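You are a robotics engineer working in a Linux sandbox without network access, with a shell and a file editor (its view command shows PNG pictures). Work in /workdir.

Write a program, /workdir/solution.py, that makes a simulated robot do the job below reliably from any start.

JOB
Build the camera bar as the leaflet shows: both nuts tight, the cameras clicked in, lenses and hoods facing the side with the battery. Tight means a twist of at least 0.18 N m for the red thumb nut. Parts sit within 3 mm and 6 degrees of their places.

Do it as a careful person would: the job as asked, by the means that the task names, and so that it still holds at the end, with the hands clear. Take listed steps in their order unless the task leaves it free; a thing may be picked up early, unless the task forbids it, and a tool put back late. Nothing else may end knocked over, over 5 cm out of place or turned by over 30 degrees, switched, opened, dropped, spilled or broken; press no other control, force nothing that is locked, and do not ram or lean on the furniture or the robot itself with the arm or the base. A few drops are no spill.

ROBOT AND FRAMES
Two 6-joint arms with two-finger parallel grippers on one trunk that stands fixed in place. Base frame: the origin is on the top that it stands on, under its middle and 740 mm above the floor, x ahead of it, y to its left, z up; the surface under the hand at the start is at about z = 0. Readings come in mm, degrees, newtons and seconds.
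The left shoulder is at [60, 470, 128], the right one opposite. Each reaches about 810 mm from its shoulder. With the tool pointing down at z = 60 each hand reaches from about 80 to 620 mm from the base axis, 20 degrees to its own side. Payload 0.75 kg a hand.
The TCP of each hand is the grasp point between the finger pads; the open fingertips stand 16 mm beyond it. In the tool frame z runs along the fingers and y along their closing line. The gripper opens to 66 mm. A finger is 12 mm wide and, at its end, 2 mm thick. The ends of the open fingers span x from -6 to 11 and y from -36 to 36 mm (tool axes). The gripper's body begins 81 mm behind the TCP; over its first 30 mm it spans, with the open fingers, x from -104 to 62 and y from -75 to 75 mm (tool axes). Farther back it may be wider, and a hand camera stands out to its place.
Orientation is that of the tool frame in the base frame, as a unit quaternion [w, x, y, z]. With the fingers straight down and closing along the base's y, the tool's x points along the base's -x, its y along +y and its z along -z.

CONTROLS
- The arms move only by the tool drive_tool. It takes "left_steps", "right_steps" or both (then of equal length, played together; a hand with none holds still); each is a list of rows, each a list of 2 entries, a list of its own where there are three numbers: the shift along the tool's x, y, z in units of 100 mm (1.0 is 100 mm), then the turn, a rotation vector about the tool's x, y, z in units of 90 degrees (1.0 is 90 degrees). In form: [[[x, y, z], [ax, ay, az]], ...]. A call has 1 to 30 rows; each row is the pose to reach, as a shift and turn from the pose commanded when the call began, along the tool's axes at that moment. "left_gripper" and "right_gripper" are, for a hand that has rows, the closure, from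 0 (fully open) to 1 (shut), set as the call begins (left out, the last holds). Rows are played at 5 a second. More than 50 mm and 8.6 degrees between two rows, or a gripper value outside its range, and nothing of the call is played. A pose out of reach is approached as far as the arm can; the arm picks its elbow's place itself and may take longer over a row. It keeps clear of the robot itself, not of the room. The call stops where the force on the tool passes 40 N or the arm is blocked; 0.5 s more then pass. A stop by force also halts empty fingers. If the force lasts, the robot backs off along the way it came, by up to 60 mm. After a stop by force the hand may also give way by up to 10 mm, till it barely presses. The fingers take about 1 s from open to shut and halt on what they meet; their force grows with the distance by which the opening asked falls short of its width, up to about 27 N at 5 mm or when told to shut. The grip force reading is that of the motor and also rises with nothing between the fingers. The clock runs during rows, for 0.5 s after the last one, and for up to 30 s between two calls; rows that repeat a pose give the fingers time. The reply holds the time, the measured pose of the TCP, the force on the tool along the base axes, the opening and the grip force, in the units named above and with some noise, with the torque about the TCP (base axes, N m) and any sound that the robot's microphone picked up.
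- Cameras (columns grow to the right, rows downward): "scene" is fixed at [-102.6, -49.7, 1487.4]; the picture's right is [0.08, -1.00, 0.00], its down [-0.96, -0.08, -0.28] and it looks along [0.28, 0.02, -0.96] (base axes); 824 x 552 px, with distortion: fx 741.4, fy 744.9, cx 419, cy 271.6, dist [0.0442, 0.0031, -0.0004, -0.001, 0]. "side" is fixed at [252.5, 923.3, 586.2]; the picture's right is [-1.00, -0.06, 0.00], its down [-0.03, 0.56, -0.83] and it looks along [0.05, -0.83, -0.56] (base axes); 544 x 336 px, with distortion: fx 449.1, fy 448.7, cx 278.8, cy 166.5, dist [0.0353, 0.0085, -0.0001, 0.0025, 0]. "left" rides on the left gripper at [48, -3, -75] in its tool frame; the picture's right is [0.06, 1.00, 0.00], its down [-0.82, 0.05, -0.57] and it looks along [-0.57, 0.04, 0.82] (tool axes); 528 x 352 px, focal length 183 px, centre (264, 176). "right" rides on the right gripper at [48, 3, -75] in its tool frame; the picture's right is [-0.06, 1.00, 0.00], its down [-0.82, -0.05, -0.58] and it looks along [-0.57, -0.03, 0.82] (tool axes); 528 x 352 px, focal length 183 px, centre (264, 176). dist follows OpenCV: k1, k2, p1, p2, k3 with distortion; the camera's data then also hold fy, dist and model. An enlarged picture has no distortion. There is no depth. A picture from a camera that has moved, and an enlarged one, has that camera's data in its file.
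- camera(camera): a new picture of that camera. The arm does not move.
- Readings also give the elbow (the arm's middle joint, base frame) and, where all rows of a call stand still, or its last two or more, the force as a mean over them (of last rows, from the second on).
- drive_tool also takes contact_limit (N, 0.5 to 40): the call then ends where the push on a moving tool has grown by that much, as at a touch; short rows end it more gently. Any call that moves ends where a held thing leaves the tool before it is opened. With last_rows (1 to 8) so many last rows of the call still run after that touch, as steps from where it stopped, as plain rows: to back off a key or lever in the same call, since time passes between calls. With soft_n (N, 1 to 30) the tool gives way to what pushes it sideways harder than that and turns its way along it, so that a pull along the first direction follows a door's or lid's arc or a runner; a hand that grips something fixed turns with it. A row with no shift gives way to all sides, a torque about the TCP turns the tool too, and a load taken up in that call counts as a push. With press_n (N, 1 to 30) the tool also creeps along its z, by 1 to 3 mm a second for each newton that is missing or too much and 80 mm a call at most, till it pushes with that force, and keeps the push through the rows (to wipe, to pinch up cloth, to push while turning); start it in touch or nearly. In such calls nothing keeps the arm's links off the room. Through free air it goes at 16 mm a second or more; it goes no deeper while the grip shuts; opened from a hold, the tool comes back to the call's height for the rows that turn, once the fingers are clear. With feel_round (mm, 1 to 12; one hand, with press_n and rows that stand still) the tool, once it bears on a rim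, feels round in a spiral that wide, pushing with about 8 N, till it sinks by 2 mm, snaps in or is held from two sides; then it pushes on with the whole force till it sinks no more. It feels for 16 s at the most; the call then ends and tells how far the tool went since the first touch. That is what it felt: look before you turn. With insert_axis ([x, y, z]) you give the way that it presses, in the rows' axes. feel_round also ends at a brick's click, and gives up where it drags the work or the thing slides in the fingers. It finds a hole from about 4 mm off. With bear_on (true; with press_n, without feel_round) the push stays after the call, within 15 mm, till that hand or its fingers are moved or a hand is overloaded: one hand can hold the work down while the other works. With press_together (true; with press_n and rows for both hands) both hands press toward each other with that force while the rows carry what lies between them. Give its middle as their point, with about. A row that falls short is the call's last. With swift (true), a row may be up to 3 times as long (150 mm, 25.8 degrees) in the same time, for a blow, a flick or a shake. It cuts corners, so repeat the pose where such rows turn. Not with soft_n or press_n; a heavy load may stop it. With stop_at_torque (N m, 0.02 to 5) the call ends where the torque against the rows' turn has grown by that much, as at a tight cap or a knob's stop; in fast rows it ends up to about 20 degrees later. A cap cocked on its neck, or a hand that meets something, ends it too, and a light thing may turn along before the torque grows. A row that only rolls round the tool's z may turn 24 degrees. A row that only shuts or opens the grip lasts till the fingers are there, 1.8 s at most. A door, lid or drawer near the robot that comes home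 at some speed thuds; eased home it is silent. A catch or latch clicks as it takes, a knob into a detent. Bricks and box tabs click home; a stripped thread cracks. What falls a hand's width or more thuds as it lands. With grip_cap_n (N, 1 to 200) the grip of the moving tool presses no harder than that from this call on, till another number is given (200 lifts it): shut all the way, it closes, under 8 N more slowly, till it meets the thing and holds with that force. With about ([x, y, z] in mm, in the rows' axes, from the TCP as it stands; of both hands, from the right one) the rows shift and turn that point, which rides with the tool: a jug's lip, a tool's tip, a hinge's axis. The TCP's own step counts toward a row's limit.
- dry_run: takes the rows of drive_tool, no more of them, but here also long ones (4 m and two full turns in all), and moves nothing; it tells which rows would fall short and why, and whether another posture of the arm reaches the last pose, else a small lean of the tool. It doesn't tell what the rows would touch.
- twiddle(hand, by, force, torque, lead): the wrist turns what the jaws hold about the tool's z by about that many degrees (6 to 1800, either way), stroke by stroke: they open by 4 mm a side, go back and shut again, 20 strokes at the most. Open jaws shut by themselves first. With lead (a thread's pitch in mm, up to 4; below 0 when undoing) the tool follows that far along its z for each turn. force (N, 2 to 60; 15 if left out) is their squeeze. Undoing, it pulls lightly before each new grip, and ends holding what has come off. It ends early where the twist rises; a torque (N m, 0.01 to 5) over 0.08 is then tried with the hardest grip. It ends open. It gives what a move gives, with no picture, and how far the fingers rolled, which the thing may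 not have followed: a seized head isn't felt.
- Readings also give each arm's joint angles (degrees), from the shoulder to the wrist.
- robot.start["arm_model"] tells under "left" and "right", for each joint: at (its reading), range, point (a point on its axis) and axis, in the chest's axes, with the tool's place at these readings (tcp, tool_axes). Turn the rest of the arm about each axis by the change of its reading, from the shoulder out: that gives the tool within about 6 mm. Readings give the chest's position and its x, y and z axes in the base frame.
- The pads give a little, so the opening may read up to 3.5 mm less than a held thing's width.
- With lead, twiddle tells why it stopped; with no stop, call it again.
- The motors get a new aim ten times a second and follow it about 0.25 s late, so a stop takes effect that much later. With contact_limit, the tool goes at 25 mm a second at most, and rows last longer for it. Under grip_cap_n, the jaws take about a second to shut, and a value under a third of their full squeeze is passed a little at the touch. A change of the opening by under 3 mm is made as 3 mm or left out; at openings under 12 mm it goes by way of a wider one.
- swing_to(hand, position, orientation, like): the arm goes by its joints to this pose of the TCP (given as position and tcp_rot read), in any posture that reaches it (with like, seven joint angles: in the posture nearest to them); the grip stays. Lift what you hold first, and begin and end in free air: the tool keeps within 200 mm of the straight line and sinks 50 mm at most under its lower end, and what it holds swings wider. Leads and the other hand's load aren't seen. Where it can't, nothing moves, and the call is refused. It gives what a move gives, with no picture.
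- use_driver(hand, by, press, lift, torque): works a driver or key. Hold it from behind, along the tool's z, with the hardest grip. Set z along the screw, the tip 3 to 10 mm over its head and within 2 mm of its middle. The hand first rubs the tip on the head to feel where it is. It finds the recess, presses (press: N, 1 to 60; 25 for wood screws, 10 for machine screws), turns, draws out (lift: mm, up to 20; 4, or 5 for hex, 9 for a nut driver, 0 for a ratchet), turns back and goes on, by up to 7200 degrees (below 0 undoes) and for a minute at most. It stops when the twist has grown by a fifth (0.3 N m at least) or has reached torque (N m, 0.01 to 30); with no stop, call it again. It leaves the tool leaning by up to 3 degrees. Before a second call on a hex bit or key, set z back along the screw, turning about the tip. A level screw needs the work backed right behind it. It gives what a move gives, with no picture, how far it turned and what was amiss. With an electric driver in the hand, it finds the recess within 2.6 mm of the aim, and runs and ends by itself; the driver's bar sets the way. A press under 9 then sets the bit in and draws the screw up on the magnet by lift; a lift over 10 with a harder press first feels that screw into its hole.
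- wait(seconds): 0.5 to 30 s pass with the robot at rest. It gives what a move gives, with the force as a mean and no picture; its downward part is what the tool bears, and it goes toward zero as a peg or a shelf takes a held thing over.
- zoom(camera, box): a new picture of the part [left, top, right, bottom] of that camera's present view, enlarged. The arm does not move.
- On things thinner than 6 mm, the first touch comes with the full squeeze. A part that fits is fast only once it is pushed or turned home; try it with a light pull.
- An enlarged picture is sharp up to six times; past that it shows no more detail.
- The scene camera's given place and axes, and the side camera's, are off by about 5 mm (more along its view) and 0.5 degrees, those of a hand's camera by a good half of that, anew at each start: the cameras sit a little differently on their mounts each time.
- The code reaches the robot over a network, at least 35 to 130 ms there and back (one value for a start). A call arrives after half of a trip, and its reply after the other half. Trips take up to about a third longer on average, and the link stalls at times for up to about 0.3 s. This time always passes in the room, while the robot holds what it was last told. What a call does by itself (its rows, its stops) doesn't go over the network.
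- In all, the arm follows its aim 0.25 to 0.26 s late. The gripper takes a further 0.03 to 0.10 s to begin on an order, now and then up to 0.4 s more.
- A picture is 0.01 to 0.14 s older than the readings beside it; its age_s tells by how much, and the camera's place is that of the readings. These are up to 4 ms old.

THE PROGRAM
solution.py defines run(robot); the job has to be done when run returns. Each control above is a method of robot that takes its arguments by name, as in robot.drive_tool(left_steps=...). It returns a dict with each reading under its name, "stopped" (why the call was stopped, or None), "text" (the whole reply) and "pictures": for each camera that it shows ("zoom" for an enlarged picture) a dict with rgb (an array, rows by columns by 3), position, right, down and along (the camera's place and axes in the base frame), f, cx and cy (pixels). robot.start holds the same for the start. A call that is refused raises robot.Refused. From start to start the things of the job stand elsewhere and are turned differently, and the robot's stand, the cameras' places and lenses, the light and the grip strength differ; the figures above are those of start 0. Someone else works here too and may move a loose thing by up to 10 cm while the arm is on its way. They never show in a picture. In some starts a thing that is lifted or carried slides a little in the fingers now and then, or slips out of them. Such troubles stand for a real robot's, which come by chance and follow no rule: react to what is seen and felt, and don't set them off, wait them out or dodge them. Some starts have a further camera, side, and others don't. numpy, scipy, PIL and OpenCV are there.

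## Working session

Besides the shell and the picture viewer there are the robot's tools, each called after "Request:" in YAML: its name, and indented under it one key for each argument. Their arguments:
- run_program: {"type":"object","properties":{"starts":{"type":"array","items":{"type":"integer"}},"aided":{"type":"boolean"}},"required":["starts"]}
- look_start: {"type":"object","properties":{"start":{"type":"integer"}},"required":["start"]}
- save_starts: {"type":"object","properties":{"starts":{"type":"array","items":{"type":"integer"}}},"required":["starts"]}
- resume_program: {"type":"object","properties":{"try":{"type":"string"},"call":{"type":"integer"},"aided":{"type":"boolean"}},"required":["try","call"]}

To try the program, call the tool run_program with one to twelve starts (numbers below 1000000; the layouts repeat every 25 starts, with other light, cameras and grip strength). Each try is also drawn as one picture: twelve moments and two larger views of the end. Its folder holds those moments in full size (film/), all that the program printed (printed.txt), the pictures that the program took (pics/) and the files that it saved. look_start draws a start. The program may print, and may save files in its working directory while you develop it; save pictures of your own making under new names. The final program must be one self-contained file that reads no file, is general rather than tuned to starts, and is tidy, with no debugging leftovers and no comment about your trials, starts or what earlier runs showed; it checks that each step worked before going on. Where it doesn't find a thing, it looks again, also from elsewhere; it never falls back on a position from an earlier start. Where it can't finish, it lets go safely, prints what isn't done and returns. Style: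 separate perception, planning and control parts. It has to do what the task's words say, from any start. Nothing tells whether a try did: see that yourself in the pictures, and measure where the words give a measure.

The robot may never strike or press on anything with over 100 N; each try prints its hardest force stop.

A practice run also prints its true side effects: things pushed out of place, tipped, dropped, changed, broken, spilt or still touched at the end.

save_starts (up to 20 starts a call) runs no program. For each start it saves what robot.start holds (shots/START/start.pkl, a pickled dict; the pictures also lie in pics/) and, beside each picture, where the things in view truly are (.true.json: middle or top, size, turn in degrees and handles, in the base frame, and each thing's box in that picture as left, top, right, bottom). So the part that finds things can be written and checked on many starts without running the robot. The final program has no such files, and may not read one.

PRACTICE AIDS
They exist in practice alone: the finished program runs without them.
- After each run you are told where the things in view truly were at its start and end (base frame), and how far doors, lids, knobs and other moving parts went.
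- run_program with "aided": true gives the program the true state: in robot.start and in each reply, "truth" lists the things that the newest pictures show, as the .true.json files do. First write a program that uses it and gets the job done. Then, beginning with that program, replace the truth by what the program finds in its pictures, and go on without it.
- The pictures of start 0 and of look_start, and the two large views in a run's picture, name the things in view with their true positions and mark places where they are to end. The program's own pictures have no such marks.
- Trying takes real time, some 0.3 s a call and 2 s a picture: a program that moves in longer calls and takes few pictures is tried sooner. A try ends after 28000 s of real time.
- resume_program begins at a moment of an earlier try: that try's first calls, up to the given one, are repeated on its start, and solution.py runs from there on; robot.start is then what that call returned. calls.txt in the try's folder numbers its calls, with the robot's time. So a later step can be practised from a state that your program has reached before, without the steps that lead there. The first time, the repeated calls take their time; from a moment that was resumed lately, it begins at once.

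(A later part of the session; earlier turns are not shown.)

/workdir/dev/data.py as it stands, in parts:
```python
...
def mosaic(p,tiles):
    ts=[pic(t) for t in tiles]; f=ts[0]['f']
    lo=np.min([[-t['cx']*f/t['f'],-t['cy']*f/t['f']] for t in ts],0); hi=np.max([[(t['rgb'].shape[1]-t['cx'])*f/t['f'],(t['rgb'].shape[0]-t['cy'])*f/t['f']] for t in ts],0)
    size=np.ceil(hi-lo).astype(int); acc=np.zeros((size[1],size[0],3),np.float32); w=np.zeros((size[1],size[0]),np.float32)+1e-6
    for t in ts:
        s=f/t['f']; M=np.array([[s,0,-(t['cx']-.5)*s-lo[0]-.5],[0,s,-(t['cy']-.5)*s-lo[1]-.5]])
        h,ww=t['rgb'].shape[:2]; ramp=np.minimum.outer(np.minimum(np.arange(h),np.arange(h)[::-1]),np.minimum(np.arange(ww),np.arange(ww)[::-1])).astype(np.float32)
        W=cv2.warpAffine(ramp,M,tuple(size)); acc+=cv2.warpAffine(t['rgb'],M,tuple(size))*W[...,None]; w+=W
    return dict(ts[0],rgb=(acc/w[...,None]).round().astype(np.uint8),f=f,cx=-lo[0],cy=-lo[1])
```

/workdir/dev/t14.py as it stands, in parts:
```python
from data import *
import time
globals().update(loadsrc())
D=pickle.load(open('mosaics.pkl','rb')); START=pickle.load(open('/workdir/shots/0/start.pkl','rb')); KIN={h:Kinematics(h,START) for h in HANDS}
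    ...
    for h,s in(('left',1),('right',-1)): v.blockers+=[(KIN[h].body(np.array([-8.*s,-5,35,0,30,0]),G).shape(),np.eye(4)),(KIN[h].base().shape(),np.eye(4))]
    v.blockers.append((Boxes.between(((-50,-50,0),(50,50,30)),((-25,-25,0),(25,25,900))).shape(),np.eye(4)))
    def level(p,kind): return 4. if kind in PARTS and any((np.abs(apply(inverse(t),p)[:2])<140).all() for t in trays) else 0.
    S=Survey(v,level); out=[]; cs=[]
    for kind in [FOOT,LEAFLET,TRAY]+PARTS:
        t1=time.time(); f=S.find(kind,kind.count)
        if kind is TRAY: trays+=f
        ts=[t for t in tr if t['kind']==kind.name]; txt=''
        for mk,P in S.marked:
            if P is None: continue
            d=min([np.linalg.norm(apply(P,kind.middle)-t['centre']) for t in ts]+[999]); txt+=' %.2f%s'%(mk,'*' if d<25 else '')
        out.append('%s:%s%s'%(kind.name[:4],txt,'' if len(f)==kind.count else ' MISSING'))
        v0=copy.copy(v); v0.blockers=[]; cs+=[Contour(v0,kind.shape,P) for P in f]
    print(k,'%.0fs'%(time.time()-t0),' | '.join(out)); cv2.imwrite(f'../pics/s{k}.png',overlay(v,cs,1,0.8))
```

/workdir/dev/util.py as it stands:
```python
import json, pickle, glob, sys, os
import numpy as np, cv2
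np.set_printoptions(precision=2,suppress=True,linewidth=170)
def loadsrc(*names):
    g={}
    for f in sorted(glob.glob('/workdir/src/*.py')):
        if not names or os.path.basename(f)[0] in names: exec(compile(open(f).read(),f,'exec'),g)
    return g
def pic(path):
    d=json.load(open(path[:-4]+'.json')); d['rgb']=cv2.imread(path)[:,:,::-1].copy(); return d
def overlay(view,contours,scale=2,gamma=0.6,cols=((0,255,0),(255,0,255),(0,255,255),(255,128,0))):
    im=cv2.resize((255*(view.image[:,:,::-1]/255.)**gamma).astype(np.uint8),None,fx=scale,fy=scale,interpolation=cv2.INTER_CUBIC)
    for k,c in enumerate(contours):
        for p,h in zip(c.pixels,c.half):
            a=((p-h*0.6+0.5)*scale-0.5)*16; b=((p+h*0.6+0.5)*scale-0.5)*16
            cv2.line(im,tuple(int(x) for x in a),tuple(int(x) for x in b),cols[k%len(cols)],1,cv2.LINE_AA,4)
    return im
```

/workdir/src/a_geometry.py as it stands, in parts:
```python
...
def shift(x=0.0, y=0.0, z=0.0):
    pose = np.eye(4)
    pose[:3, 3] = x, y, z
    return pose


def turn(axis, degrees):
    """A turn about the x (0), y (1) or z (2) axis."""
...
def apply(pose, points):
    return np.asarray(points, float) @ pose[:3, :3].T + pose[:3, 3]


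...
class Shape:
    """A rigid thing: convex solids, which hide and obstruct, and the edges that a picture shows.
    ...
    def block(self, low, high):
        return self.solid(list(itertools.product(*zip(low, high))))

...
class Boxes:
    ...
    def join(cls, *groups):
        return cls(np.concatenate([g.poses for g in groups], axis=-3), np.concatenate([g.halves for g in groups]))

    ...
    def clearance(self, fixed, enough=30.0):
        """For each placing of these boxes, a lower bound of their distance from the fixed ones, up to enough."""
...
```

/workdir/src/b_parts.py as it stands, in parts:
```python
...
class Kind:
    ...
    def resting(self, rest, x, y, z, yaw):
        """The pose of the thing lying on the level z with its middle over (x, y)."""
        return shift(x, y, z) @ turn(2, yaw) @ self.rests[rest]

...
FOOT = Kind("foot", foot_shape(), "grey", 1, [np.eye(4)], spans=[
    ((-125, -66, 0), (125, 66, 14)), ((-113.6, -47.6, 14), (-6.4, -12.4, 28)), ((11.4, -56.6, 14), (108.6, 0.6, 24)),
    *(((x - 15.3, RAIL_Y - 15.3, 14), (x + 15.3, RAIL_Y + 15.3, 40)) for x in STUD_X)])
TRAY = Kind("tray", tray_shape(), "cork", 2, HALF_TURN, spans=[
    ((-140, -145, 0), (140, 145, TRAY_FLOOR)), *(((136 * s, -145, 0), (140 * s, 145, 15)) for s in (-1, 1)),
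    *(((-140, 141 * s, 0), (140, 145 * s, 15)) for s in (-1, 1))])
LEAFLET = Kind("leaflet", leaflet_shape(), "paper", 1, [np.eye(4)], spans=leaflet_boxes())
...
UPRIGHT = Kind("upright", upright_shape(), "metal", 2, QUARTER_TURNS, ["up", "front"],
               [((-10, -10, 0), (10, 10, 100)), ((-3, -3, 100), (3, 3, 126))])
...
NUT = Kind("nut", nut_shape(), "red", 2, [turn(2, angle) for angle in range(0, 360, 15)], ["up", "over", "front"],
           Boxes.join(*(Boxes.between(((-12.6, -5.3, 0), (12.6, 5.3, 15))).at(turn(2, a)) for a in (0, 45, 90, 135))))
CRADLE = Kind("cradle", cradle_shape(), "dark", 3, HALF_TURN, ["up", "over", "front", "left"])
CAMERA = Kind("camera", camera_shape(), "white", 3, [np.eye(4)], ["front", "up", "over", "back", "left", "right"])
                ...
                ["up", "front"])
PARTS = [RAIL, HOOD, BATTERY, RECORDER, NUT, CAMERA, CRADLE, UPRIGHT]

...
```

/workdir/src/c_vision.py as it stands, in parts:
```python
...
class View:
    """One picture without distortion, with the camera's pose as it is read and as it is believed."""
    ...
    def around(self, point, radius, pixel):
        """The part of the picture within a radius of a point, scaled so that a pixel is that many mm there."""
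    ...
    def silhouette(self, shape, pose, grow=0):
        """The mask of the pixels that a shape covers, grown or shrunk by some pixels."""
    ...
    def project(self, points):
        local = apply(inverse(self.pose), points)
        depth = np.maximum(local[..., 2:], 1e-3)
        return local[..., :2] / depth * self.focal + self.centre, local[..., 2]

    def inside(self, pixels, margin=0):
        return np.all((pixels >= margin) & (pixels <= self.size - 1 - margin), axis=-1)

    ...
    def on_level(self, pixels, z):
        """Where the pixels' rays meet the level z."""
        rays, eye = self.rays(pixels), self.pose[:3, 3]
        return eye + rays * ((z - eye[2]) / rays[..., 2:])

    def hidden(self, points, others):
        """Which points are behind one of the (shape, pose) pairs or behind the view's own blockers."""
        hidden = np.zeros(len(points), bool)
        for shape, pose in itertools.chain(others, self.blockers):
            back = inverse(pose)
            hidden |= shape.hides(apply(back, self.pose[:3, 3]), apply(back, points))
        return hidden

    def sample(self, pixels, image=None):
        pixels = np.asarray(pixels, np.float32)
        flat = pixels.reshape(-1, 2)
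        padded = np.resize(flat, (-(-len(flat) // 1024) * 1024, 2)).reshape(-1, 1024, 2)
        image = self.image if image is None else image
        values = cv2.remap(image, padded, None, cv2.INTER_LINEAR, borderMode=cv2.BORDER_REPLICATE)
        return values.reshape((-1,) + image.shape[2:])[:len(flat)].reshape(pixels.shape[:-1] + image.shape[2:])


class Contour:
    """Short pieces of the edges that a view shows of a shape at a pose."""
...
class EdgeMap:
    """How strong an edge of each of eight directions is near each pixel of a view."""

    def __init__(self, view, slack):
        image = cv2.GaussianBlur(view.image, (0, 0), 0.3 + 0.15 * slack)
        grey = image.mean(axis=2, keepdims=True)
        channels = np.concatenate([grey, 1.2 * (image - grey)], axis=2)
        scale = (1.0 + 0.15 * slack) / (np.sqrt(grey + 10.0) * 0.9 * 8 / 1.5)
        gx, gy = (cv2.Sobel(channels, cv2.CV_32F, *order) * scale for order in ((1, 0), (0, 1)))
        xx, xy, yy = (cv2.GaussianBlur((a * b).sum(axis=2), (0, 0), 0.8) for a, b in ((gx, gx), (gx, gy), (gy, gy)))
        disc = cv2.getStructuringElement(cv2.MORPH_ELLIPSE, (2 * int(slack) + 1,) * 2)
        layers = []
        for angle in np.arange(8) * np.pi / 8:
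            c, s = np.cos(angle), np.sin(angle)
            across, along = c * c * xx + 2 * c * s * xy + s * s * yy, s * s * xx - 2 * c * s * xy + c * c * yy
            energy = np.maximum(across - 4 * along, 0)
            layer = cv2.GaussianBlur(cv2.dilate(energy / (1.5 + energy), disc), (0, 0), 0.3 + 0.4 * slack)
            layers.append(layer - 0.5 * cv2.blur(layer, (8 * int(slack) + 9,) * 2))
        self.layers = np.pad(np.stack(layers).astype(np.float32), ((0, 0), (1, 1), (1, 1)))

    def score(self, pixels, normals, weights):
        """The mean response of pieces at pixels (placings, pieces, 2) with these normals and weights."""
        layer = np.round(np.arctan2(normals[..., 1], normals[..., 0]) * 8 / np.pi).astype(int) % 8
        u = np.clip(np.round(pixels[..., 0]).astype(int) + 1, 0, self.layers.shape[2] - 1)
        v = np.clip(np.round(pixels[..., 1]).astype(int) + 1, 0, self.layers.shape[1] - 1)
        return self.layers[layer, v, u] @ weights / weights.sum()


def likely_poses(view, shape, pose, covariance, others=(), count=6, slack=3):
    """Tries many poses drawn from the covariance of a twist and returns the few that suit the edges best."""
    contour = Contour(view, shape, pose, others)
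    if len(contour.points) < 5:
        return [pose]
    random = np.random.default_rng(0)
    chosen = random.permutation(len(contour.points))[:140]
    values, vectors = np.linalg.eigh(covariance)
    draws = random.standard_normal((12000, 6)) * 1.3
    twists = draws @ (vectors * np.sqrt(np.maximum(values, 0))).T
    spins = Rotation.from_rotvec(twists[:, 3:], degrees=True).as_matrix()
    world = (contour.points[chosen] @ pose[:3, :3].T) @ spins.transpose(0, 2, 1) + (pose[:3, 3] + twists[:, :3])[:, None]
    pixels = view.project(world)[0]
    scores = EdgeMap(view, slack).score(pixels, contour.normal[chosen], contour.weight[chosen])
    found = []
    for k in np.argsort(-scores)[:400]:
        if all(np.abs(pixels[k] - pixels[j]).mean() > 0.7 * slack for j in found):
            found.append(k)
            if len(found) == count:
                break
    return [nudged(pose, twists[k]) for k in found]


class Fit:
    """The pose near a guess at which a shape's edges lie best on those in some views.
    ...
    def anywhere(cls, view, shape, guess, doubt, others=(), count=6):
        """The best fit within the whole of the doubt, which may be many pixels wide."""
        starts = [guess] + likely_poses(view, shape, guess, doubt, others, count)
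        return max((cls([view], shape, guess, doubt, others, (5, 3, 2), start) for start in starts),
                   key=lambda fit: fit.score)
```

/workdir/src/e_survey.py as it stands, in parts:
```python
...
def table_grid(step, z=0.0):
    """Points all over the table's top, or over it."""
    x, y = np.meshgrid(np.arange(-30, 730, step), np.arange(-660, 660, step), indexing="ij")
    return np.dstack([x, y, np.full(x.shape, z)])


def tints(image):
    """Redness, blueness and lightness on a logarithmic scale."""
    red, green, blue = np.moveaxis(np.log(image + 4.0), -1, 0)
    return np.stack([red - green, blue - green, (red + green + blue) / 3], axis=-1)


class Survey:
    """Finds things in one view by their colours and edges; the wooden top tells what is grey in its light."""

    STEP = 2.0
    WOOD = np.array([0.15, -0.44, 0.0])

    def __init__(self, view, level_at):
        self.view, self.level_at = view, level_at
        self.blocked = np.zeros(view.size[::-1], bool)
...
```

View /workdir/pics/v.png

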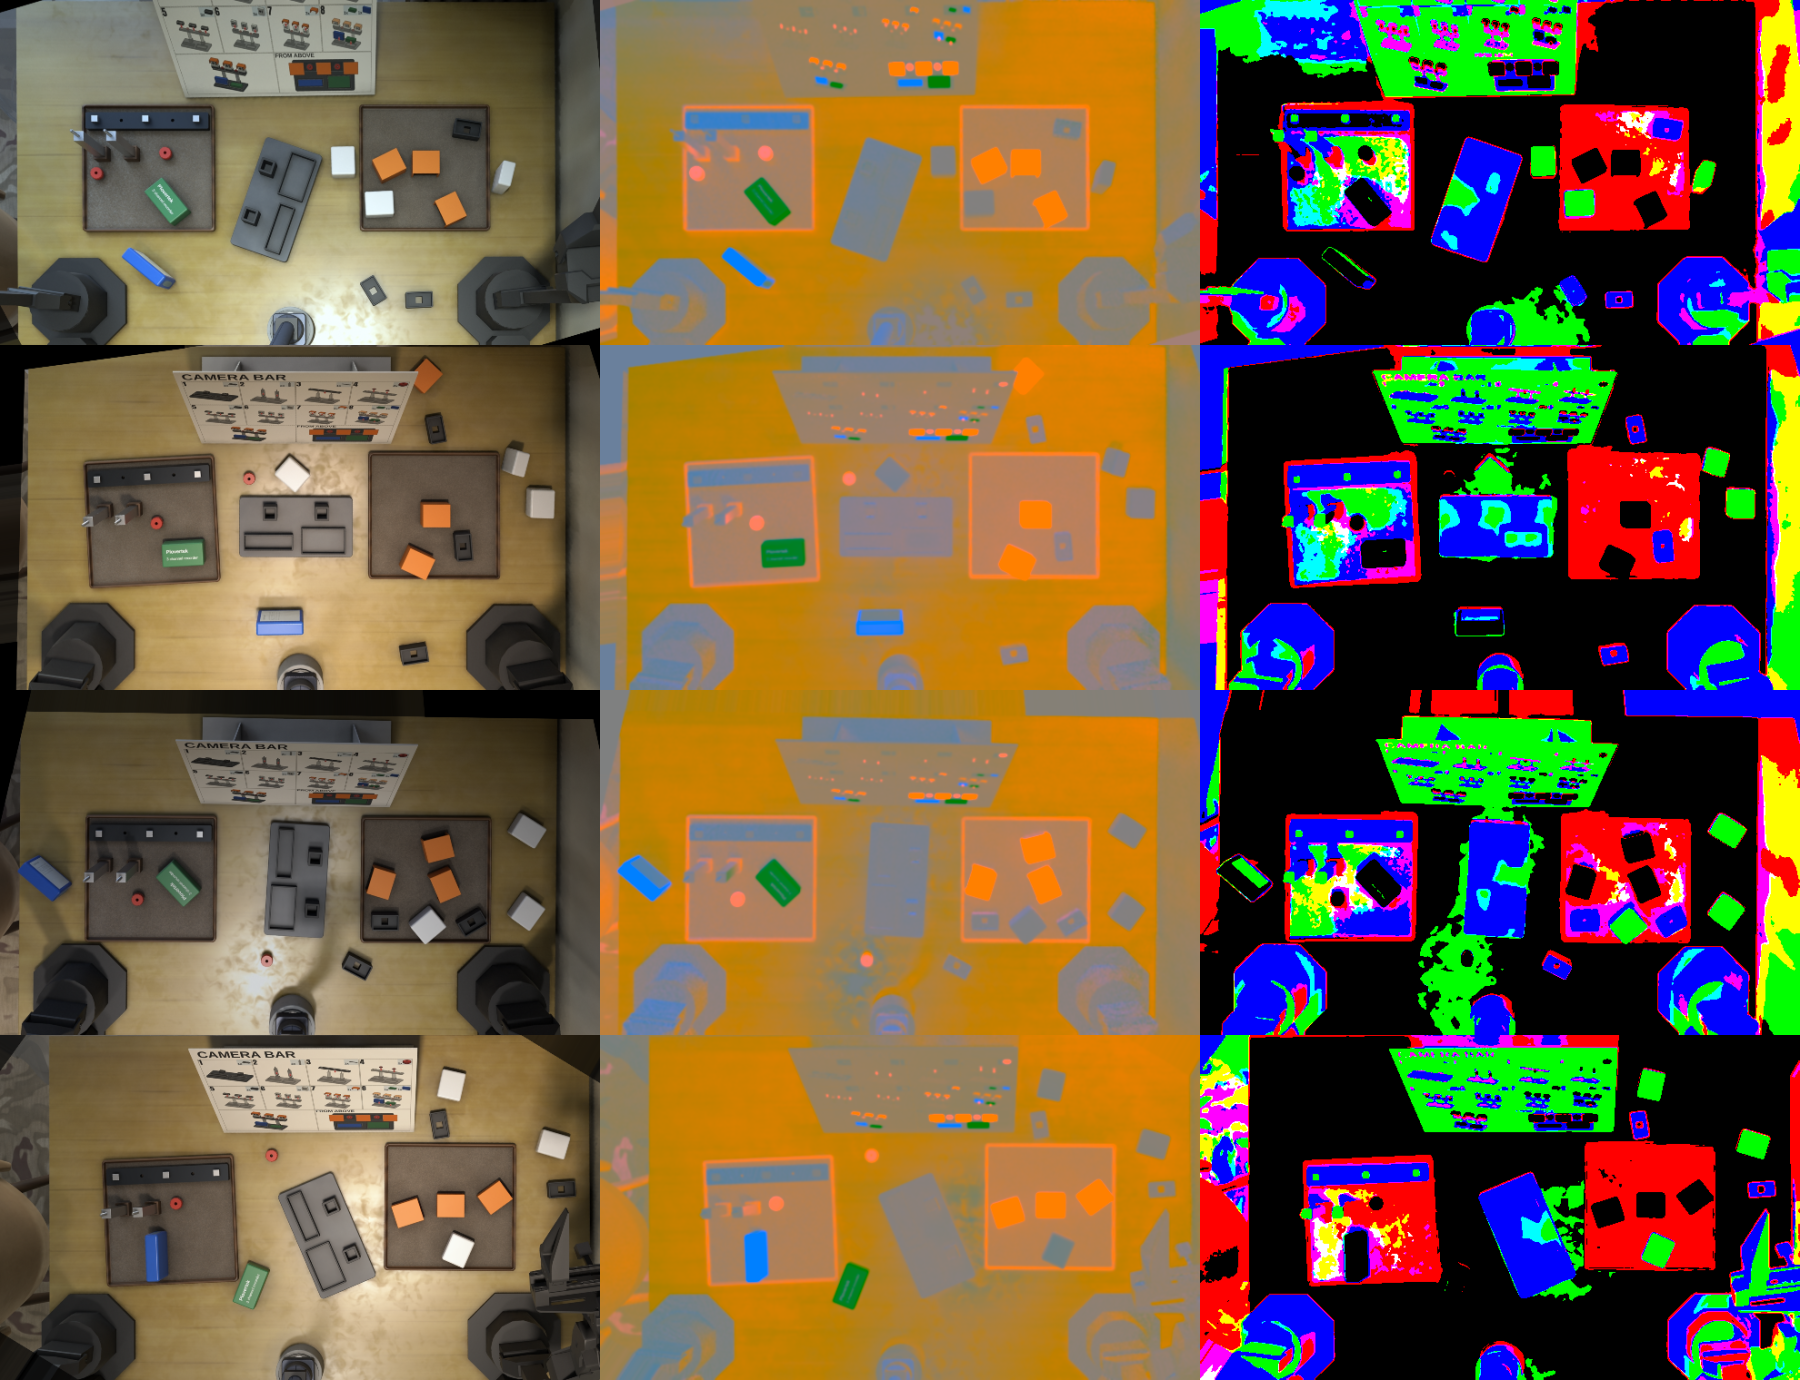

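```bash
cd /workdir && python3 - <<'E'
s=open('src/e_survey.py').read()
s=s[:s.index('class Survey:')]+'''class Plan:
    """What a view shows on one level, as if seen from straight above."""

    def __init__(self, view, step, z):
        self.points = table_grid(step, z)
        self.pixels, depth = view.project(self.points)
        self.known = view.inside(self.pixels) & (depth > 0)
        self.image = view.sample(self.pixels, cv2.GaussianBlur(view.image, (0, 0), 0.3 * step))


class Survey:
    """Finds things in one view by their outlines and colours; the wooden top tells what is grey in its light."""

    WOOD = np.array([0.15, -0.44, 0.0])
    ABOVE = View({"rgb": np.zeros((400, 400, 3)), "f": 1e4, "cx": 200, "cy": 200,
                  "right": X, "down": -Y, "along": -Z, "position": (0, 0, 1e4)})
    # Redness, blueness, their spread, and whether the thing is lighter (1) or darker (-1) than what is round it.
    COLOURS = {"grey": (0.0, 0.0, 0.13, 0), "dark": (-0.01, 0.03, 0.13, -1), "white": (0.0, 0.0, 0.11, 1),
               "metal": (0.0, 0.02, 0.11, 1), "cork": (0.1, -0.17, 0.13, -1), "orange": (0.52, -0.68, 0.24, 0),
               "red": (0.75, -0.1, 0.36, 0), "blue": (-0.52, 0.6, 0.36, 0), "green": (-0.48, -0.22, 0.27, 0)}

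    def __init__(self, view, level_at):
        self.view, self.level_at = copy.copy(view), level_at
        self.free = np.ones(view.size[::-1], np.float32)
        for shape, pose in view.blockers:
            self.free[view.silhouette(shape, pose, 2)] = 0
        plan = Plan(view, 10.0, 0.0)
        top = tints(plan.image[plan.known])
        top = top[top[:, 2] > 3.0]
        self.grey = np.median(top[top[:, 1] < np.percentile(top[:, 1], 35)], axis=0) - self.WOOD

    def take(self, kind, pose):
        """Leaves what this thing covers out of further searches."""
        if kind is not TRAY:
            self.view.blockers = self.view.blockers + [(kind.shape, pose)]
            self.free[self.view.silhouette(kind.shape, pose, 2)] = 0

    def likeness(self, image, kind):
        """How well each pixel has a kind's hue, and its lightness with the sign that the kind stands out by."""
        red, blue, spread, sign = self.COLOURS[kind.colour]
        tint = tints(image) - self.grey
        hue = np.exp(-0.5 * ((tint[..., 0] - red) ** 2 + (tint[..., 1] - blue) ** 2) / spread ** 2)
        return hue.astype(np.float32), (sign * tint[..., 2]).astype(np.float32)

    def candidates(self, kind, rest, count):
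        """The poses at which the top of a kind that lies in some way suits the view best."""
        lying = kind.rests[rest]
        size = np.abs(lying[:3, :3]) @ kind.size
        outline = Contour(self.ABOVE, kind.shape, lying, spacing=np.clip(size[:2].max() / 10, 4, 14))
        points = apply(lying, outline.points)
        step, height = 2.0 if size.max() < 150 else 3.5, np.median(points[:, 2])
        plan = Plan(self.view, step, height + 2)
        layers = np.pad(EdgeMap(plan.image, 1).layers[:, 1:-1, 1:-1], ((0, 0), (70, 70), (70, 70)))
        hue, light = self.likeness(plan.image, kind)
        rows, columns = hue.shape
        offsets = np.indices((2 * int(np.hypot(*size[:2]) / 2 / step) + 9,) * 2).transpose(1, 2, 0)
        offsets = (offsets - offsets.mean()) * step
        best, best_yaw = np.full(hue.shape, -1.0), np.zeros(hue.shape)
        period = 360 if kind is FOOT else 90 if abs(size[0] - size[1]) < 1 else 180
        for yaw in np.arange(0, period, np.clip(600 / size[:2].max(), 3, 15)):
            spin = turn(2, yaw)[:2, :2]
            normals = (outline.normal * (1, -1)) @ spin.T
            directions = np.round(np.arctan2(normals[:, 0], normals[:, 1]) * 8 / np.pi).astype(int) % 8
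            total = np.zeros(hue.shape, np.float32)
            for (row, column), layer, weight in zip((points[:, :2] @ spin.T / step).round().astype(int) + 70,
                                                    directions, outline.weight / outline.weight.sum()):
                total += np.float32(weight) * layers[layer, row:row + rows, column:column + columns]
            outside = (np.abs(offsets @ spin) - size[:2] / 2).max(axis=-1)
            within, ring = outside < -1, (outside > 1) & (outside < 4 * step)
            kernel = (within / within.sum() - ring / ring.sum()).astype(np.float32)
            total += cv2.filter2D(0.8 * hue + 0.25 * light, -1, kernel)
            best_yaw[total > best] = yaw
            best = np.maximum(best, total)
        best = np.where(plan.known, (best + 0.3 * cv2.blur(hue, (9, 9))) * self.view.sample(plan.pixels, self.free), 0)
        found = []
        while len(found) < count and best.max() > 0.35:
            row, column = np.unravel_index(best.argmax(), best.shape)
            level = self.level_at(plan.points[row, column]) if kind in PARTS else 0.0
            x, y, _ = self.view.on_level(plan.pixels[row, column], level + height)
            found.append(kind.resting(rest, x, y, level, best_yaw[row, column]))
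            cv2.circle(best, (int(column), int(row)), int(0.5 * size[:2].min() / step) + 4, 0.0, -1)
        return found

    def examine(self, kind, pose):
        """A mark for a kind near a pose, and the pose that earns it."""
        scale = np.linalg.norm(kind.size)
        view = self.view.around(apply(pose, kind.middle), 0.6 * scale + 30, 0.45 + scale / 400)
        fit = Fit([view], kind.shape, pose, np.diag([6, 6, 0.2, 0.05, 0.05, 6]) ** 2, reaches=(7, 4, 2.5))
        free = self.view.sample(self.view.project(view.on_level(np.indices(view.size).T, 0.0))[0], self.free) > 0.9
        body = kind.shape if kind is not UPRIGHT else Shape().block((-10, -10, 99), (10, 10, 100))
        whole = view.silhouette(body, fit.pose, -1)
        ring = view.silhouette(body, fit.pose, 9) & ~view.silhouette(body, fit.pose, 2) & free
        if (whole & free).sum() <= 0.4 * whole.sum() or not ring.any():
            return 0.0, pose
        hue, light = self.likeness(view.image, kind)
        stands_out = np.clip((np.median(light[whole & free]) - np.median(light[ring])) / 0.25, -1.5, 0)
        return fit.score + 0.5 * (hue[whole & free].mean() - hue[ring].mean()) + 0.2 * stands_out, fit.pose

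    def find(self, kind, count, rests):
        """The poses of up to count things of a kind that lie in one of these ways."""
        marked = []
        for rest in rests:
            for pose in self.candidates(kind, rest, count + 3):
                middle = apply(pose, kind.middle)
                turned = shift(*middle) @ turn(2, 180) @ shift(*-middle) @ pose
                marked += [self.examine(kind, guess) for guess in ([pose] if len(kind.symmetries) > 1 else [pose, turned])]
        self.marked = sorted(marked, key=lambda entry: -entry[0])
        found = []
        for mark, pose in self.marked:
            if mark > 0.72 and len(found) < count and all(
                    kind.boxes.at(pose).clearance(kind.boxes.at(other)) > -3 for other in found):
                found.append(pose)
                self.take(kind, pose)
        return found

    def leaflet(self):
        """The pose of the leaflet, which leans back and faces the robot, or None."""
        view = self.view.around(np.array([560.0, 0, 100]), 520, 2.8)
        fit = Fit.anywhere(view, LEAFLET.shape, shift(500), np.diag([50, 70, 4, 0.3, 0.5, 2]) ** 2, count=8)
        if fit.score < 0.55:
            return None
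        self.take(LEAFLET, fit.pose)
        return fit.pose
'''
open('src/e_survey.py','w').write(s)
s=open('src/c_vision.py').read()
s=s.replace('''    def __init__(self, view, slack):
        image = cv2.GaussianBlur(view.image, (0, 0), 0.3 + 0.15 * slack)''','''    def __init__(self, image, slack):
        image = cv2.GaussianBlur(image, (0, 0), 0.3 + 0.15 * slack)''').replace("EdgeMap(view, slack)","EdgeMap(view.image, slack)").replace("near each pixel of a view","near each pixel of an image")
s=s.replace("padded = np.resize(flat, (-(-len(flat) // 1024) * 1024, 2))","padded = np.resize(flat, ((len(flat) // 1024 + 1) * 1024, 2))")
open('src/c_vision.py','w').write(s)
s=open('dev/t14.py').read()
s=s.replace("def level(p,kind): return 4. if kind in PARTS and any","def level(p): return 4. if any").replace("for kind in [FOOT,LEAFLET,TRAY]+PARTS:","L=S.leaflet(); out.append('leaf %s'%(None if L is None else L[:3,3].round()))\n    for kind in [FOOT,TRAY]+PARTS:").replace("S.find(kind,kind.count)","S.find(kind,kind.count,['front','up','left'] if kind is CAMERA else ['up'])")
s=s.replace("        for mk,P in S.marked:\n","        seen=[]\n        for mk,P in S.marked:\n            c=apply(P,kind.middle)\n            if any(np.linalg.norm(c-o)<25 for o in seen) or len(seen)>kind.count: continue\n            seen.append(c)\n")
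open('dev/t14.py','w').write(s)
E
cd dev; export OMP_NUM_THREADS=1; python3 t14.py 0 26 27 28 29 30 > a.txt & python3 t14.py 31 32 33 34 35 36 > b.txt; wait; cat a.txt b.txt
```

```text
0 10s leaf [521.   3.  -2.] | foot: 1.14* 0.57 | tray: 1.07 0.83 0.53 | rail: 0.59 0.53 MISSING | hood: 1.20* 1.19* 1.09* 0.53 | batt: 1.11* 0.54 | reco: 1.06* 0.63* | nut: 0.83* 0.81* 0.25 | came: 1.28 1.27* 1.24* 0.72 | crad: 1.25* 1.03* 0.44 0.27 MISSING | upri: 0.59* 0.59 0.26 MISSING
26 10s leaf [467.  22.   5.] | foot: 1.24* 0.51 | tray: 1.05 0.79 0.39 | rail: 1.17* 0.86* | hood: 1.24* 1.23* 0.68 0.49 MISSING | batt: 1.08* 0.46 | reco: 1.13* 0.52* | nut: 1.00* 0.85* 0.26 | came: 1.26* 0.94 0.90 0.59 | crad: 0.95* 0.23 0.21 0.00 MISSING | upri: 1.08* 1.02* 0.42
27 11s leaf [522. -57.   2.] | foot: 1.22* 0.54 | tray: 0.99 0.90 0.52 | rail: 1.14* 0.82 | hood: 1.30* 1.26* 1.16* 0.64 | batt: 1.23* | reco: 1.10* 0.67 | nut: 0.91* 0.85* 0.32 | came: 1.28 1.16* 0.87 0.64 | crad: 1.07* 1.04* 0.34 0.30 MISSING | upri: 1.07* 1.04* 0.36
28 10s leaf [518. -47.  10.] | foot: 1.26* 0.54 | tray: 1.09 0.89 0.22 | rail: 0.97* 0.49 | hood: 1.22* 1.21* 1.21* 0.52 | batt: 1.14* 0.43 | reco: 1.16* 0.76 | nut: 0.99* 0.93* 0.39 | came: 1.29* 1.25 1.08* 0.55 | crad: 1.22* 1.10* 0.92* 0.41 | upri: 0.80* 0.69* 0.43 MISSING
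29 11s leaf [515. -41.   4.] | foot: 1.16* 0.54 | tray: 1.10 0.76 0.50 | rail: 1.12* 0.84 | hood: 1.25* 1.10* 1.08* 0.56 | batt: 1.23* | reco: 1.09* 0.67 | nut: 1.07* 0.84* 0.37 | came: 1.25* 1.21* 1.16 0.92 | crad: 1.20* 1.16* 0.52 0.29 MISSING | upri: 1.05* 1.04* 0.35
30 10s leaf [511. -37.  -1.] | foot: 1.25* 0.53 | tray: 1.09 0.95 0.40 | rail: 0.98* 0.43 | hood: 1.26* 1.25* 1.18* 0.56 | batt: 1.19* 0.76 | reco: 1.04* 0.56 | nut: 0.78* 0.77* 0.29 | came: 1.28 1.13* 1.11* 0.77 | crad: 1.19* 1.17* 0.29 0.25 MISSING | upri: 0.77* 0.75* 0.40
31 10s leaf [520.  43.   4.] | foot: 1.31* 0.53 | tray: 1.08 0.81 0.45 | rail: 0.50 0.46 MISSING | hood: 1.28* 1.27* 1.18* 0.57 | batt: 0.61 0.60 MISSING | reco: 1.02* 0.59* | nut: 0.95* 0.91* 0.25 | came: 1.24* 1.22 1.13* 0.80 | crad: 1.22* 1.10* 1.07* 0.42 | upri: 0.86* 0.62* 0.38 MISSING
32 10s leaf [513.   7.   4.] | foot: 1.10* 0.54 | tray: 0.95 0.82 0.44 | rail: 0.97* 0.68 | hood: 1.31* 1.25* 1.16* 0.77 | batt: 1.00* | reco: 1.16* 0.76 | nut: 1.06* 0.92* 0.33 | came: 1.29* 1.28 1.06* 0.61* | crad: 1.21* 1.19* 1.06* 0.35* | upri: 0.96* 0.95* 0.44
33 10s leaf [475.   8.   2.] | foot: 1.03* 0.61 | tray: 0.88 0.71 0.45 MISSING | rail: 1.01* 0.71* | hood: 1.31* 1.30* 1.26* 0.61 | batt: 1.10* 0.52 | reco: 1.11* 0.45 | nut: 0.98* 0.94* 0.35 | came: 1.29* 1.26 1.09* 0.76 | crad: 1.14* 1.04* 1.01* 0.23 | upri: 0.98* 0.94* 0.49
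34 10s leaf [468.  -1.   5.] | foot: 1.30* 0.54 | tray: 1.08 0.93 0.29 | rail: 0.95* 0.68* | hood: 1.30* 1.25* 0.49 0.47 MISSING | batt: 1.07* 0.54 | reco: 1.18* 0.75 | nut: 0.88* 0.71* 0.36 MISSING | came: 1.29* 1.25* 1.16 0.68 | crad: 1.13* 1.11* 1.07* 0.30 | upri: 0.97* 0.85* 0.44
35 10s leaf [521. -39.   5.] | foot: 1.12* 0.49 | tray: 1.02 0.77 0.52 | rail: 1.14* 0.82 | hood: 1.27* 1.24* 1.17* 0.65 | batt: 1.26* 0.88 | reco: 1.15* 0.63 | nut: 1.04* 0.82* 0.39 | came: 1.18* 1.14* 1.10 0.67 | crad: 1.14* 1.11* 1.00* 0.29 | upri: 1.00* 0.95* 0.36
36 10s leaf [513. -37.   3.] | foot: 1.13* 0.49 | tray: 0.94 0.83 0.32 | rail: 1.09* 0.81 | hood: 1.29* 1.27* 1.11* 0.63 | batt: 1.11* 0.70 | reco: 0.97* 0.62 | nut: 0.99* 0.94* 0.35 | came: 1.23 1.20* 1.18* 0.65 | crad: 1.16* 1.14* 1.07* 0.42 | upri: 0.99* 0.90* 0.35
```

```bash
cd /workdir && python3 - <<'E'
s=open('dev/t14.py').read()
s=s.replace("import time\n","import time\n").replace("globals().update(loadsrc())","""import util
_o=open
def _open(f,*a):
    import io
    t=_o(f,*a)
    if not f.endswith('e_survey.py'): return t
    return io.StringIO(t.read().replace('        stands_out =','        STAT[id(fit.pose)]=(fit.pose,fit.score,hue[whole&free].mean(),hue[ring].mean(),np.median(light[whole&free])-np.median(light[ring]))\\n        stands_out ='))
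util.open=_open
g=loadsrc(); STAT=g['STAT']={}; globals().update(g); ROWS=[]""")
s=s.replace("; txt+=","; ROWS.append((k,kind.name,d<25,c.round(),mk,*STAT.get(id(P),[0]*5)[1:])); txt+=")
s=s.replace("    print(k,'%.0fs'%(time.time()-t0),' | '.join(out)); ","    ")
s=s.replace("        v0=copy","""        for t in ts:
            if not any(np.linalg.norm(apply(P,kind.middle)-t['centre'])<25 for _,P in S.marked): print('no cand',k,kind.name,t['centre'],v.inside(v.project(np.array(t['centre']))[0]),v.hidden(np.array([t['centre']]),[]))
        v0=copy""")
s+="pickle.dump(ROWS,open('rows%s.pkl'%sys.argv[1],'wb'))\n"
open('dev/t14.py','w').write(s)
E
cd dev; cat > t16.py <<'E'
from util import *
R=pickle.load(open('rows0.pkl','rb'))+pickle.load(open('rows31.pkl','rb'))
for kind in dict.fromkeys(r[1] for r in R):
    T=[r for r in R if r[1]==kind and (r[2] or kind=='tray' and r[4]>.65)]; F=[r for r in R if r[1]==kind and not r[2] and not(kind=='camera' and r[4]>1.05) and not(kind=='tray' and r[4]>.65)]
    print(kind,'median',np.median([r[4:] for r in T],0))
    for r in sorted(T,key=lambda r:r[4])[:3]: print('   T',r[0],r[3],np.array(r[4:]))
    for r in sorted(F,key=lambda r:-r[4])[:6 if kind=='camera' else 2]: print('   F',r[0],r[3],np.array(r[4:]))
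E
export OMP_NUM_THREADS=1; python3 t14.py 0 26 27 28 29 30 > a.txt & python3 t14.py 31 32 33 34 35 36 > b.txt; wait; cat a.txt b.txt; python3 t16.py
```

```text
no cand 0 rail [462.0, 315.0, 15.0] True [False]
no cand 0 cradle [178.0, 39.0, 10.0] True [ True]
no cand 0 upright [390.0, 350.0, 67.0] True [False]
no cand 26 hood [225.0, -384.0, 18.0] True [ True]
no cand 26 camera [329.0, -392.0, 18.0] True [ True]
no cand 26 cradle [396.0, -383.0, 14.0] True [False]
no cand 26 cradle [491.0, -317.0, 10.0] True [False]
no cand 27 cradle [268.0, -583.0, 10.0] True [ True]
no cand 29 cradle [201.0, -566.0, 10.0] True [ True]
no cand 30 cradle [71.0, -199.0, 10.0] True [ True]
no cand 31 rail [462.0, 315.0, 15.0] True [False]
no cand 31 battery [133.0, 305.0, 32.0] True [ True]
no cand 34 hood [220.0, -524.0, 14.0] True [ True]
foot median [1.19 0.81 0.96 0.18 0.  ]
   T 33 [312.   5.  24.] [1.03 0.79 0.97 0.49 0.  ]
   T 32 [329.   8.  24.] [1.1  0.82 0.94 0.4  0.  ]
   T 35 [315. -44.  24.] [1.12 0.79 0.97 0.3  0.  ]
   F 33 [392. 339.  24.] [0.61 0.42 0.66 0.28 0.  ]
   F 0 [446. -43.  24.] [0.57 0.32 0.73 0.22 0.  ]
tray median [0.93 0.81 0.66 0.37 0.27]
   T 33 [317. 328.  10.] [0.71 0.65 0.59 0.46 0.31]
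   T 29 [ 351. -331.   10.] [0.76 0.67 0.75 0.57 0.33]
   T 35 [ 362. -345.   10.] [0.77 0.68 0.73 0.55 0.32]
   F 0 [580. 455.  10.] [ 0.53  0.36  0.82  0.48 -0.01]
   F 27 [256. 666.  10.] [0.52 0.37 0.78 0.48 0.28]
rail median [0.98 0.82 0.85 0.36 0.28]
   T 34 [412. 337.  17.] [0.68 0.53 0.69 0.4  0.54]
   T 33 [414. 300.  13.] [0.71 0.58 0.81 0.54 0.11]
   T 26 [411. 302.  16.] [0.86 0.59 0.81 0.28 0.37]
   F 29 [422. 262.  16.] [0.84 0.6  0.83 0.34 0.29]
   F 27 [465. 215.  17.] [0.82 0.58 0.82 0.33 0.27]
hood median [1.25 0.83 0.9  0.03 0.  ]
   T 29 [ 354. -332.   17.] [1.08 0.73 0.73 0.03 0.  ]
   T 0 [ 448. -375.   17.] [1.09 0.82 0.56 0.02 0.  ]
   T 29 [ 338. -238.   17.] [1.1  0.84 0.55 0.03 0.  ]
   F 32 [446.  16.  14.] [0.77 0.78 0.   0.02 0.  ]
   F 26 [  61. -177.   14.] [0.68 0.67 0.02 0.01 0.  ]
battery median [1.11 0.8  0.67 0.04 0.  ]
   T 32 [126.  42.  32.] [1.   0.78 0.46 0.02 0.  ]
   T 34 [265. 368.  36.] [1.07 0.8  0.59 0.05 0.  ]
   T 26 [362. 557.  32.] [1.08 0.8  0.57 0.   0.  ]
   F 35 [590. 203.  32.] [0.88 0.53 0.91 0.23 0.  ]
   F 30 [247. 342.  36.] [0.76 0.5  0.67 0.15 0.  ]
recorder median [1.09 0.77 0.8  0.11 0.  ]
   T 26 [247. 325.  18.] [0.52 0.37 0.52 0.23 0.  ]
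   T 31 [258. 267.  18.] [0.59 0.41 0.58 0.22 0.  ]
   T 0 [ 60. 309.  14.] [0.63 0.43 0.63 0.23 0.  ]
   F 28 [257. 163.  18.] [0.76 0.6  0.51 0.2  0.  ]
   F 32 [274. 223.  18.] [0.76 0.57 0.6  0.23 0.  ]
nut median [0.92 0.61 0.85 0.26 0.  ]
   T 34 [280. 260.  12.] [0.71 0.48 0.75 0.28 0.  ]
   T 30 [ 433. -129.    8.] [0.77 0.49 0.77 0.22 0.  ]
   T 30 [316. 244.  12.] [0.78 0.5  0.84 0.27 0.  ]
   F 35 [ 452. -152.    7.] [0.39 0.39 0.14 0.14 0.  ]
   F 28 [413. 303.  11.] [0.39 0.41 0.1  0.16 0.  ]
camera median [1.2  0.8  0.96 0.2  0.93]
   T 32 [461.  26.  31.] [0.61 0.42 0.87 0.48 0.38]
   T 32 [445.  15.  14.] [1.06 0.77 0.93 0.37 0.46]
   T 28 [ 454. -319.   18.] [1.08 0.79 0.98 0.4  1.11]
   F 26 [ 397. -371.   35.] [0.94 0.74 0.78 0.36 0.45]
   F 29 [ 379. -578.   14.] [ 0.92  0.65  0.73  0.01 -0.11]
   F 26 [ 490. -305.   31.] [0.9  0.72 0.72 0.36 0.08]
   F 27 [ 425. -547.   31.] [0.87 0.51 0.72 0.   0.75]
   F 31 [  65. -259.   31.] [ 0.8   0.79  0.87  0.24 -0.48]
   F 30 [202. 345.  18.] [0.77 0.56 0.61 0.19 0.05]
cradle median [1.11 0.8  0.86 0.2  0.5 ]
   T 32 [ 562. -284.   12.] [0.35 0.26 0.33 0.16 0.34]
   T 28 [128.  41.  12.] [0.92 0.83 0.95 0.76 0.89]
   T 26 [  52. -172.   12.] [0.95 0.81 0.77 0.5  0.8 ]
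   F 29 [436. 399.  16.] [0.52 0.43 0.26 0.09 0.15]
   F 0 [421. 415.  16.] [ 0.44  0.33  0.65  0.41 -0.01]
upright median [0.95 0.68 0.92 0.37 0.67]
   T 0 [389. 406.  67.] [0.59 0.56 0.47 0.42 0.8 ]
   T 31 [391. 369.  67.] [0.62 0.59 0.65 0.58 0.89]
   T 28 [395. 360.  67.] [0.69 0.6  0.92 0.75 0.74]
   F 0 [ 691. -227.   63.] [0.59 0.27 0.96 0.33 0.44]
   F 33 [453. 418.  63.] [ 0.49  0.36  0.66  0.18 -0.13]
```

```bash
cd /workdir && python3 - <<'E'
s=open('src/e_survey.py').read()
a=s.index("    # Redness, blueness, their spread"); b=s.index("    def __init__(self, view, level_at)")
s=s[:a]+'''    # Redness, blueness, their spread, and by how much the thing is lighter than what is round it, at the least.
    COLOURS = {"grey": (0.0, 0.0, 0.13, 0), "dark": (0.0, 0.02, 0.13, -0.15), "white": (0.0, 0.0, 0.11, 0.35),
               "metal": (0.0, 0.03, 0.11, 0.35), "cork": (0.1, -0.17, 0.13, -0.1), "orange": (0.52, -0.68, 0.24, 0),
               "red": (0.75, -0.1, 0.36, 0), "blue": (-0.52, 0.6, 0.36, 0), "green": (-0.48, -0.22, 0.27, 0)}

'''+s[b:]
s=s.replace('''        red, blue, spread, sign = self.COLOURS[kind.colour]
        tint = tints(image) - self.grey
        hue = np.exp(-0.5 * ((tint[..., 0] - red) ** 2 + (tint[..., 1] - blue) ** 2) / spread ** 2)
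        return hue.astype(np.float32), (sign * tint[..., 2]).astype(np.float32)
''','''        red, blue, spread, lighter = self.COLOURS[kind.colour]
        tint = tints(image) - self.grey
        off = tint[..., :2] - (red, blue)
        if red == 0:
            off -= np.clip(off @ self.DAYLIGHT, 0, 0.2)[..., None] * self.DAYLIGHT
        hue = np.exp(-0.5 * (off ** 2).sum(axis=-1) / spread ** 2)
        return hue.astype(np.float32), (np.sign(lighter) * tint[..., 2]).astype(np.float32)
''')
s=s.replace("    WOOD = np.array([0.15, -0.44, 0.0])\n","    WOOD, DAYLIGHT = np.array([0.15, -0.44, 0.0]), np.array([-0.6, 0.8])\n")
s=s.replace('''        stands_out = np.clip((np.median(light[whole & free]) - np.median(light[ring])) / 0.25, -1.5, 0)
        return fit.score + 0.5 * (hue[whole & free].mean() - hue[ring].mean()) + 0.2 * stands_out, fit.pose
''','''        stands_out = np.median(light[whole & free]) - np.median(light[ring]) - abs(self.COLOURS[kind.colour][3])
        hue, hue_around = hue[whole & free].mean(), hue[ring].mean()
        mark = fit.score * min(hue / 0.45, 1) * np.clip(1 + 1.5 * stands_out, 0, 1) + 0.3 * (hue - hue_around)
        return mark + (0.2 if kind in (NUT, UPRIGHT, TRAY) else 0.0), fit.pose
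''')
s=s.replace("mark > 0.72","mark > 0.76")
open('src/e_survey.py','w').write(s)
s=open('src/b_parts.py').read().replace("NUT, CAMERA, CRADLE, UPRIGHT]","NUT, CRADLE, CAMERA, UPRIGHT]"); open('src/b_parts.py','w').write(s)
s=open('dev/t14.py').read().replace(",((-25,-25,0),(25,25,900))","").replace("    cv2.imwrite","    print(k,[o for o in out if 'MISS' in o]); cv2.imwrite"); open('dev/t14.py','w').write(s)
s=open('dev/t16.py').read().replace("r[4]>1.05","r[4]>.85").replace("[:3]","[:2]").replace("6 if","3 if"); open('dev/t16.py','w').write(s)
E
cd dev; export OMP_NUM_THREADS=1; python3 t14.py 0 26 27 28 29 30 > a.txt & python3 t14.py 31 32 33 34 35 36 > b.txt; wait; cat a.txt b.txt; python3 t16.py
```

```text
no cand 0 cradle [261.0, -346.0, 14.0] True [False]
0 ['crad: 1.08* 1.05* 0.16 0.16 MISSING']
no cand 26 hood [225.0, -384.0, 18.0] True [ True]
no cand 26 camera [329.0, -392.0, 18.0] True [ True]
26 ['hood: 1.07* 1.07* 0.28 0.15 MISSING', 'crad: 1.03* 0.88* 0.51* 0.18 MISSING', 'came: 1.07* 0.86 0.53 0.40 MISSING']
no cand 27 cradle [268.0, -583.0, 10.0] True [ True]
27 ['crad: 0.97* 0.70* 0.20 0.17 MISSING', 'came: 1.09 1.02* 0.72 0.33 MISSING']
28 []
no cand 29 cradle [201.0, -566.0, 10.0] True [ True]
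29 ['crad: 1.05* 1.03* 0.15 0.14 MISSING']
30 []
31 []
32 []
33 []
no cand 34 hood [220.0, -524.0, 14.0] True [ True]
34 ['hood: 1.11* 1.08* 0.43 -0.01 MISSING', 'crad: 0.95* 0.86* 0.75* 0.16 MISSING']
35 []
36 []
foot median [1.05 0.81 0.98 0.18 0.  ]
   T 33 [312.   5.  24.] [0.94 0.79 0.99 0.49 0.  ]
   T 35 [315. -44.  24.] [0.99 0.79 0.98 0.3  0.  ]
   F 33 [392. 339.  24.] [0.55 0.42 0.72 0.29 0.  ]
   F 30 [389. 263.  24.] [0.52 0.4  0.68 0.29 0.  ]
tray median [1.08 0.81 0.67 0.39 0.26]
   T 27 [256. 666.  10.] [0.66 0.37 0.78 0.48 0.28]
   T 33 [317. 328.  10.] [0.89 0.65 0.59 0.46 0.31]
   F 29 [ 515. -324.    9.] [0.63 0.37 0.54 0.27 0.06]
   F 33 [ 329. -123.   10.] [0.61 0.34 0.8  0.58 0.16]
rail median [0.92 0.82 0.97 0.41 0.28]
   T 31 [462. 307.  17.] [0.6  0.59 0.88 0.41 0.  ]
   T 34 [412. 337.  17.] [0.66 0.53 0.87 0.45 0.54]
   F 29 [422. 262.  16.] [0.75 0.6  0.88 0.39 0.29]
   F 30 [422. 223.  17.] [0.74 0.59 0.87 0.38 0.32]
hood median [1.07 0.83 0.9  0.03 0.  ]
   T 28 [ 363. -324.   18.] [0.35 0.27 0.45 0.17 0.  ]
   T 29 [ 354. -332.   17.] [0.94 0.73 0.73 0.03 0.  ]
   F 27 [ 446. -485.   18.] [0.43 0.33 0.64 0.31 0.  ]
   F 34 [ 140. -296.   14.] [0.43 0.39 0.44 0.28 0.  ]
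battery median [0.99 0.8  0.7  0.03 0.  ]
   T 32 [126.  42.  32.] [0.91 0.78 0.46 0.02 0.  ]
   T 34 [265. 368.  36.] [0.97 0.8  0.59 0.05 0.  ]
   F 35 [590. 203.  32.] [0.74 0.53 0.91 0.23 0.  ]
   F 30 [247. 342.  36.] [0.65 0.5  0.67 0.15 0.  ]
recorder median [0.94 0.77 0.8  0.1  0.  ]
   T 31 [258. 267.  18.] [0.52 0.41 0.58 0.22 0.  ]
   T 0 [ 60. 309.  14.] [0.55 0.43 0.63 0.23 0.  ]
   F 28 [257. 163.  18.] [0.7  0.6  0.51 0.2  0.  ]
   F 32 [274. 223.  18.] [0.68 0.57 0.6  0.23 0.  ]
nut median [0.99 0.61 0.85 0.26 0.  ]
   T 34 [280. 260.  12.] [0.82 0.48 0.75 0.28 0.  ]
   T 30 [ 433. -129.    8.] [0.86 0.49 0.77 0.22 0.  ]
   F 0 [484. 435.  11.] [0.45 0.37 0.28 0.21 0.  ]
   F 29 [ 223. -196.   11.] [0.43 0.33 0.29 0.21 0.  ]
cradle median [0.99 0.8  0.9  0.13 0.5 ]
   T 26 [ 394. -369.   16.] [ 0.51  0.77  0.85  0.2  -0.25]
   T 27 [ 429. -268.   16.] [ 0.7   0.8   0.91  0.27 -0.09]
   F 28 [ 543. -411.   12.] [ 0.23  0.31  0.58  0.27 -0.21]
   F 33 [ 432. -480.   12.] [ 0.23  0.27  0.6   0.29 -0.19]
camera median [1.04 0.8  0.97 0.21 0.93]
   T 32 [461.  26.  31.] [0.54 0.42 0.9  0.49 0.38]
   T 29 [ 493. -537.   31.] [0.55 0.39 0.8  0.25 0.68]
   F 27 [ 425. -547.   31.] [0.72 0.51 0.72 0.   0.75]
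   F 33 [ 267. -492.   31.] [0.67 0.52 0.74 0.25 0.76]
   F 36 [ 265. -247.   35.] [0.6  0.47 0.88 0.45 0.94]
upright median [1.06 0.67 0.97 0.36 0.68]
   T 28 [395. 360.  67.] [0.88 0.6  0.98 0.71 0.74]
   T 31 [391. 369.  67.] [0.9  0.58 0.98 0.58 0.83]
   F 34 [ 290. -246.   67.] [0.77 0.48 0.97 0.49 0.27]
   F 27 [ 433. -553.   63.] [0.76 0.39 0.77 0.19 0.87]
```

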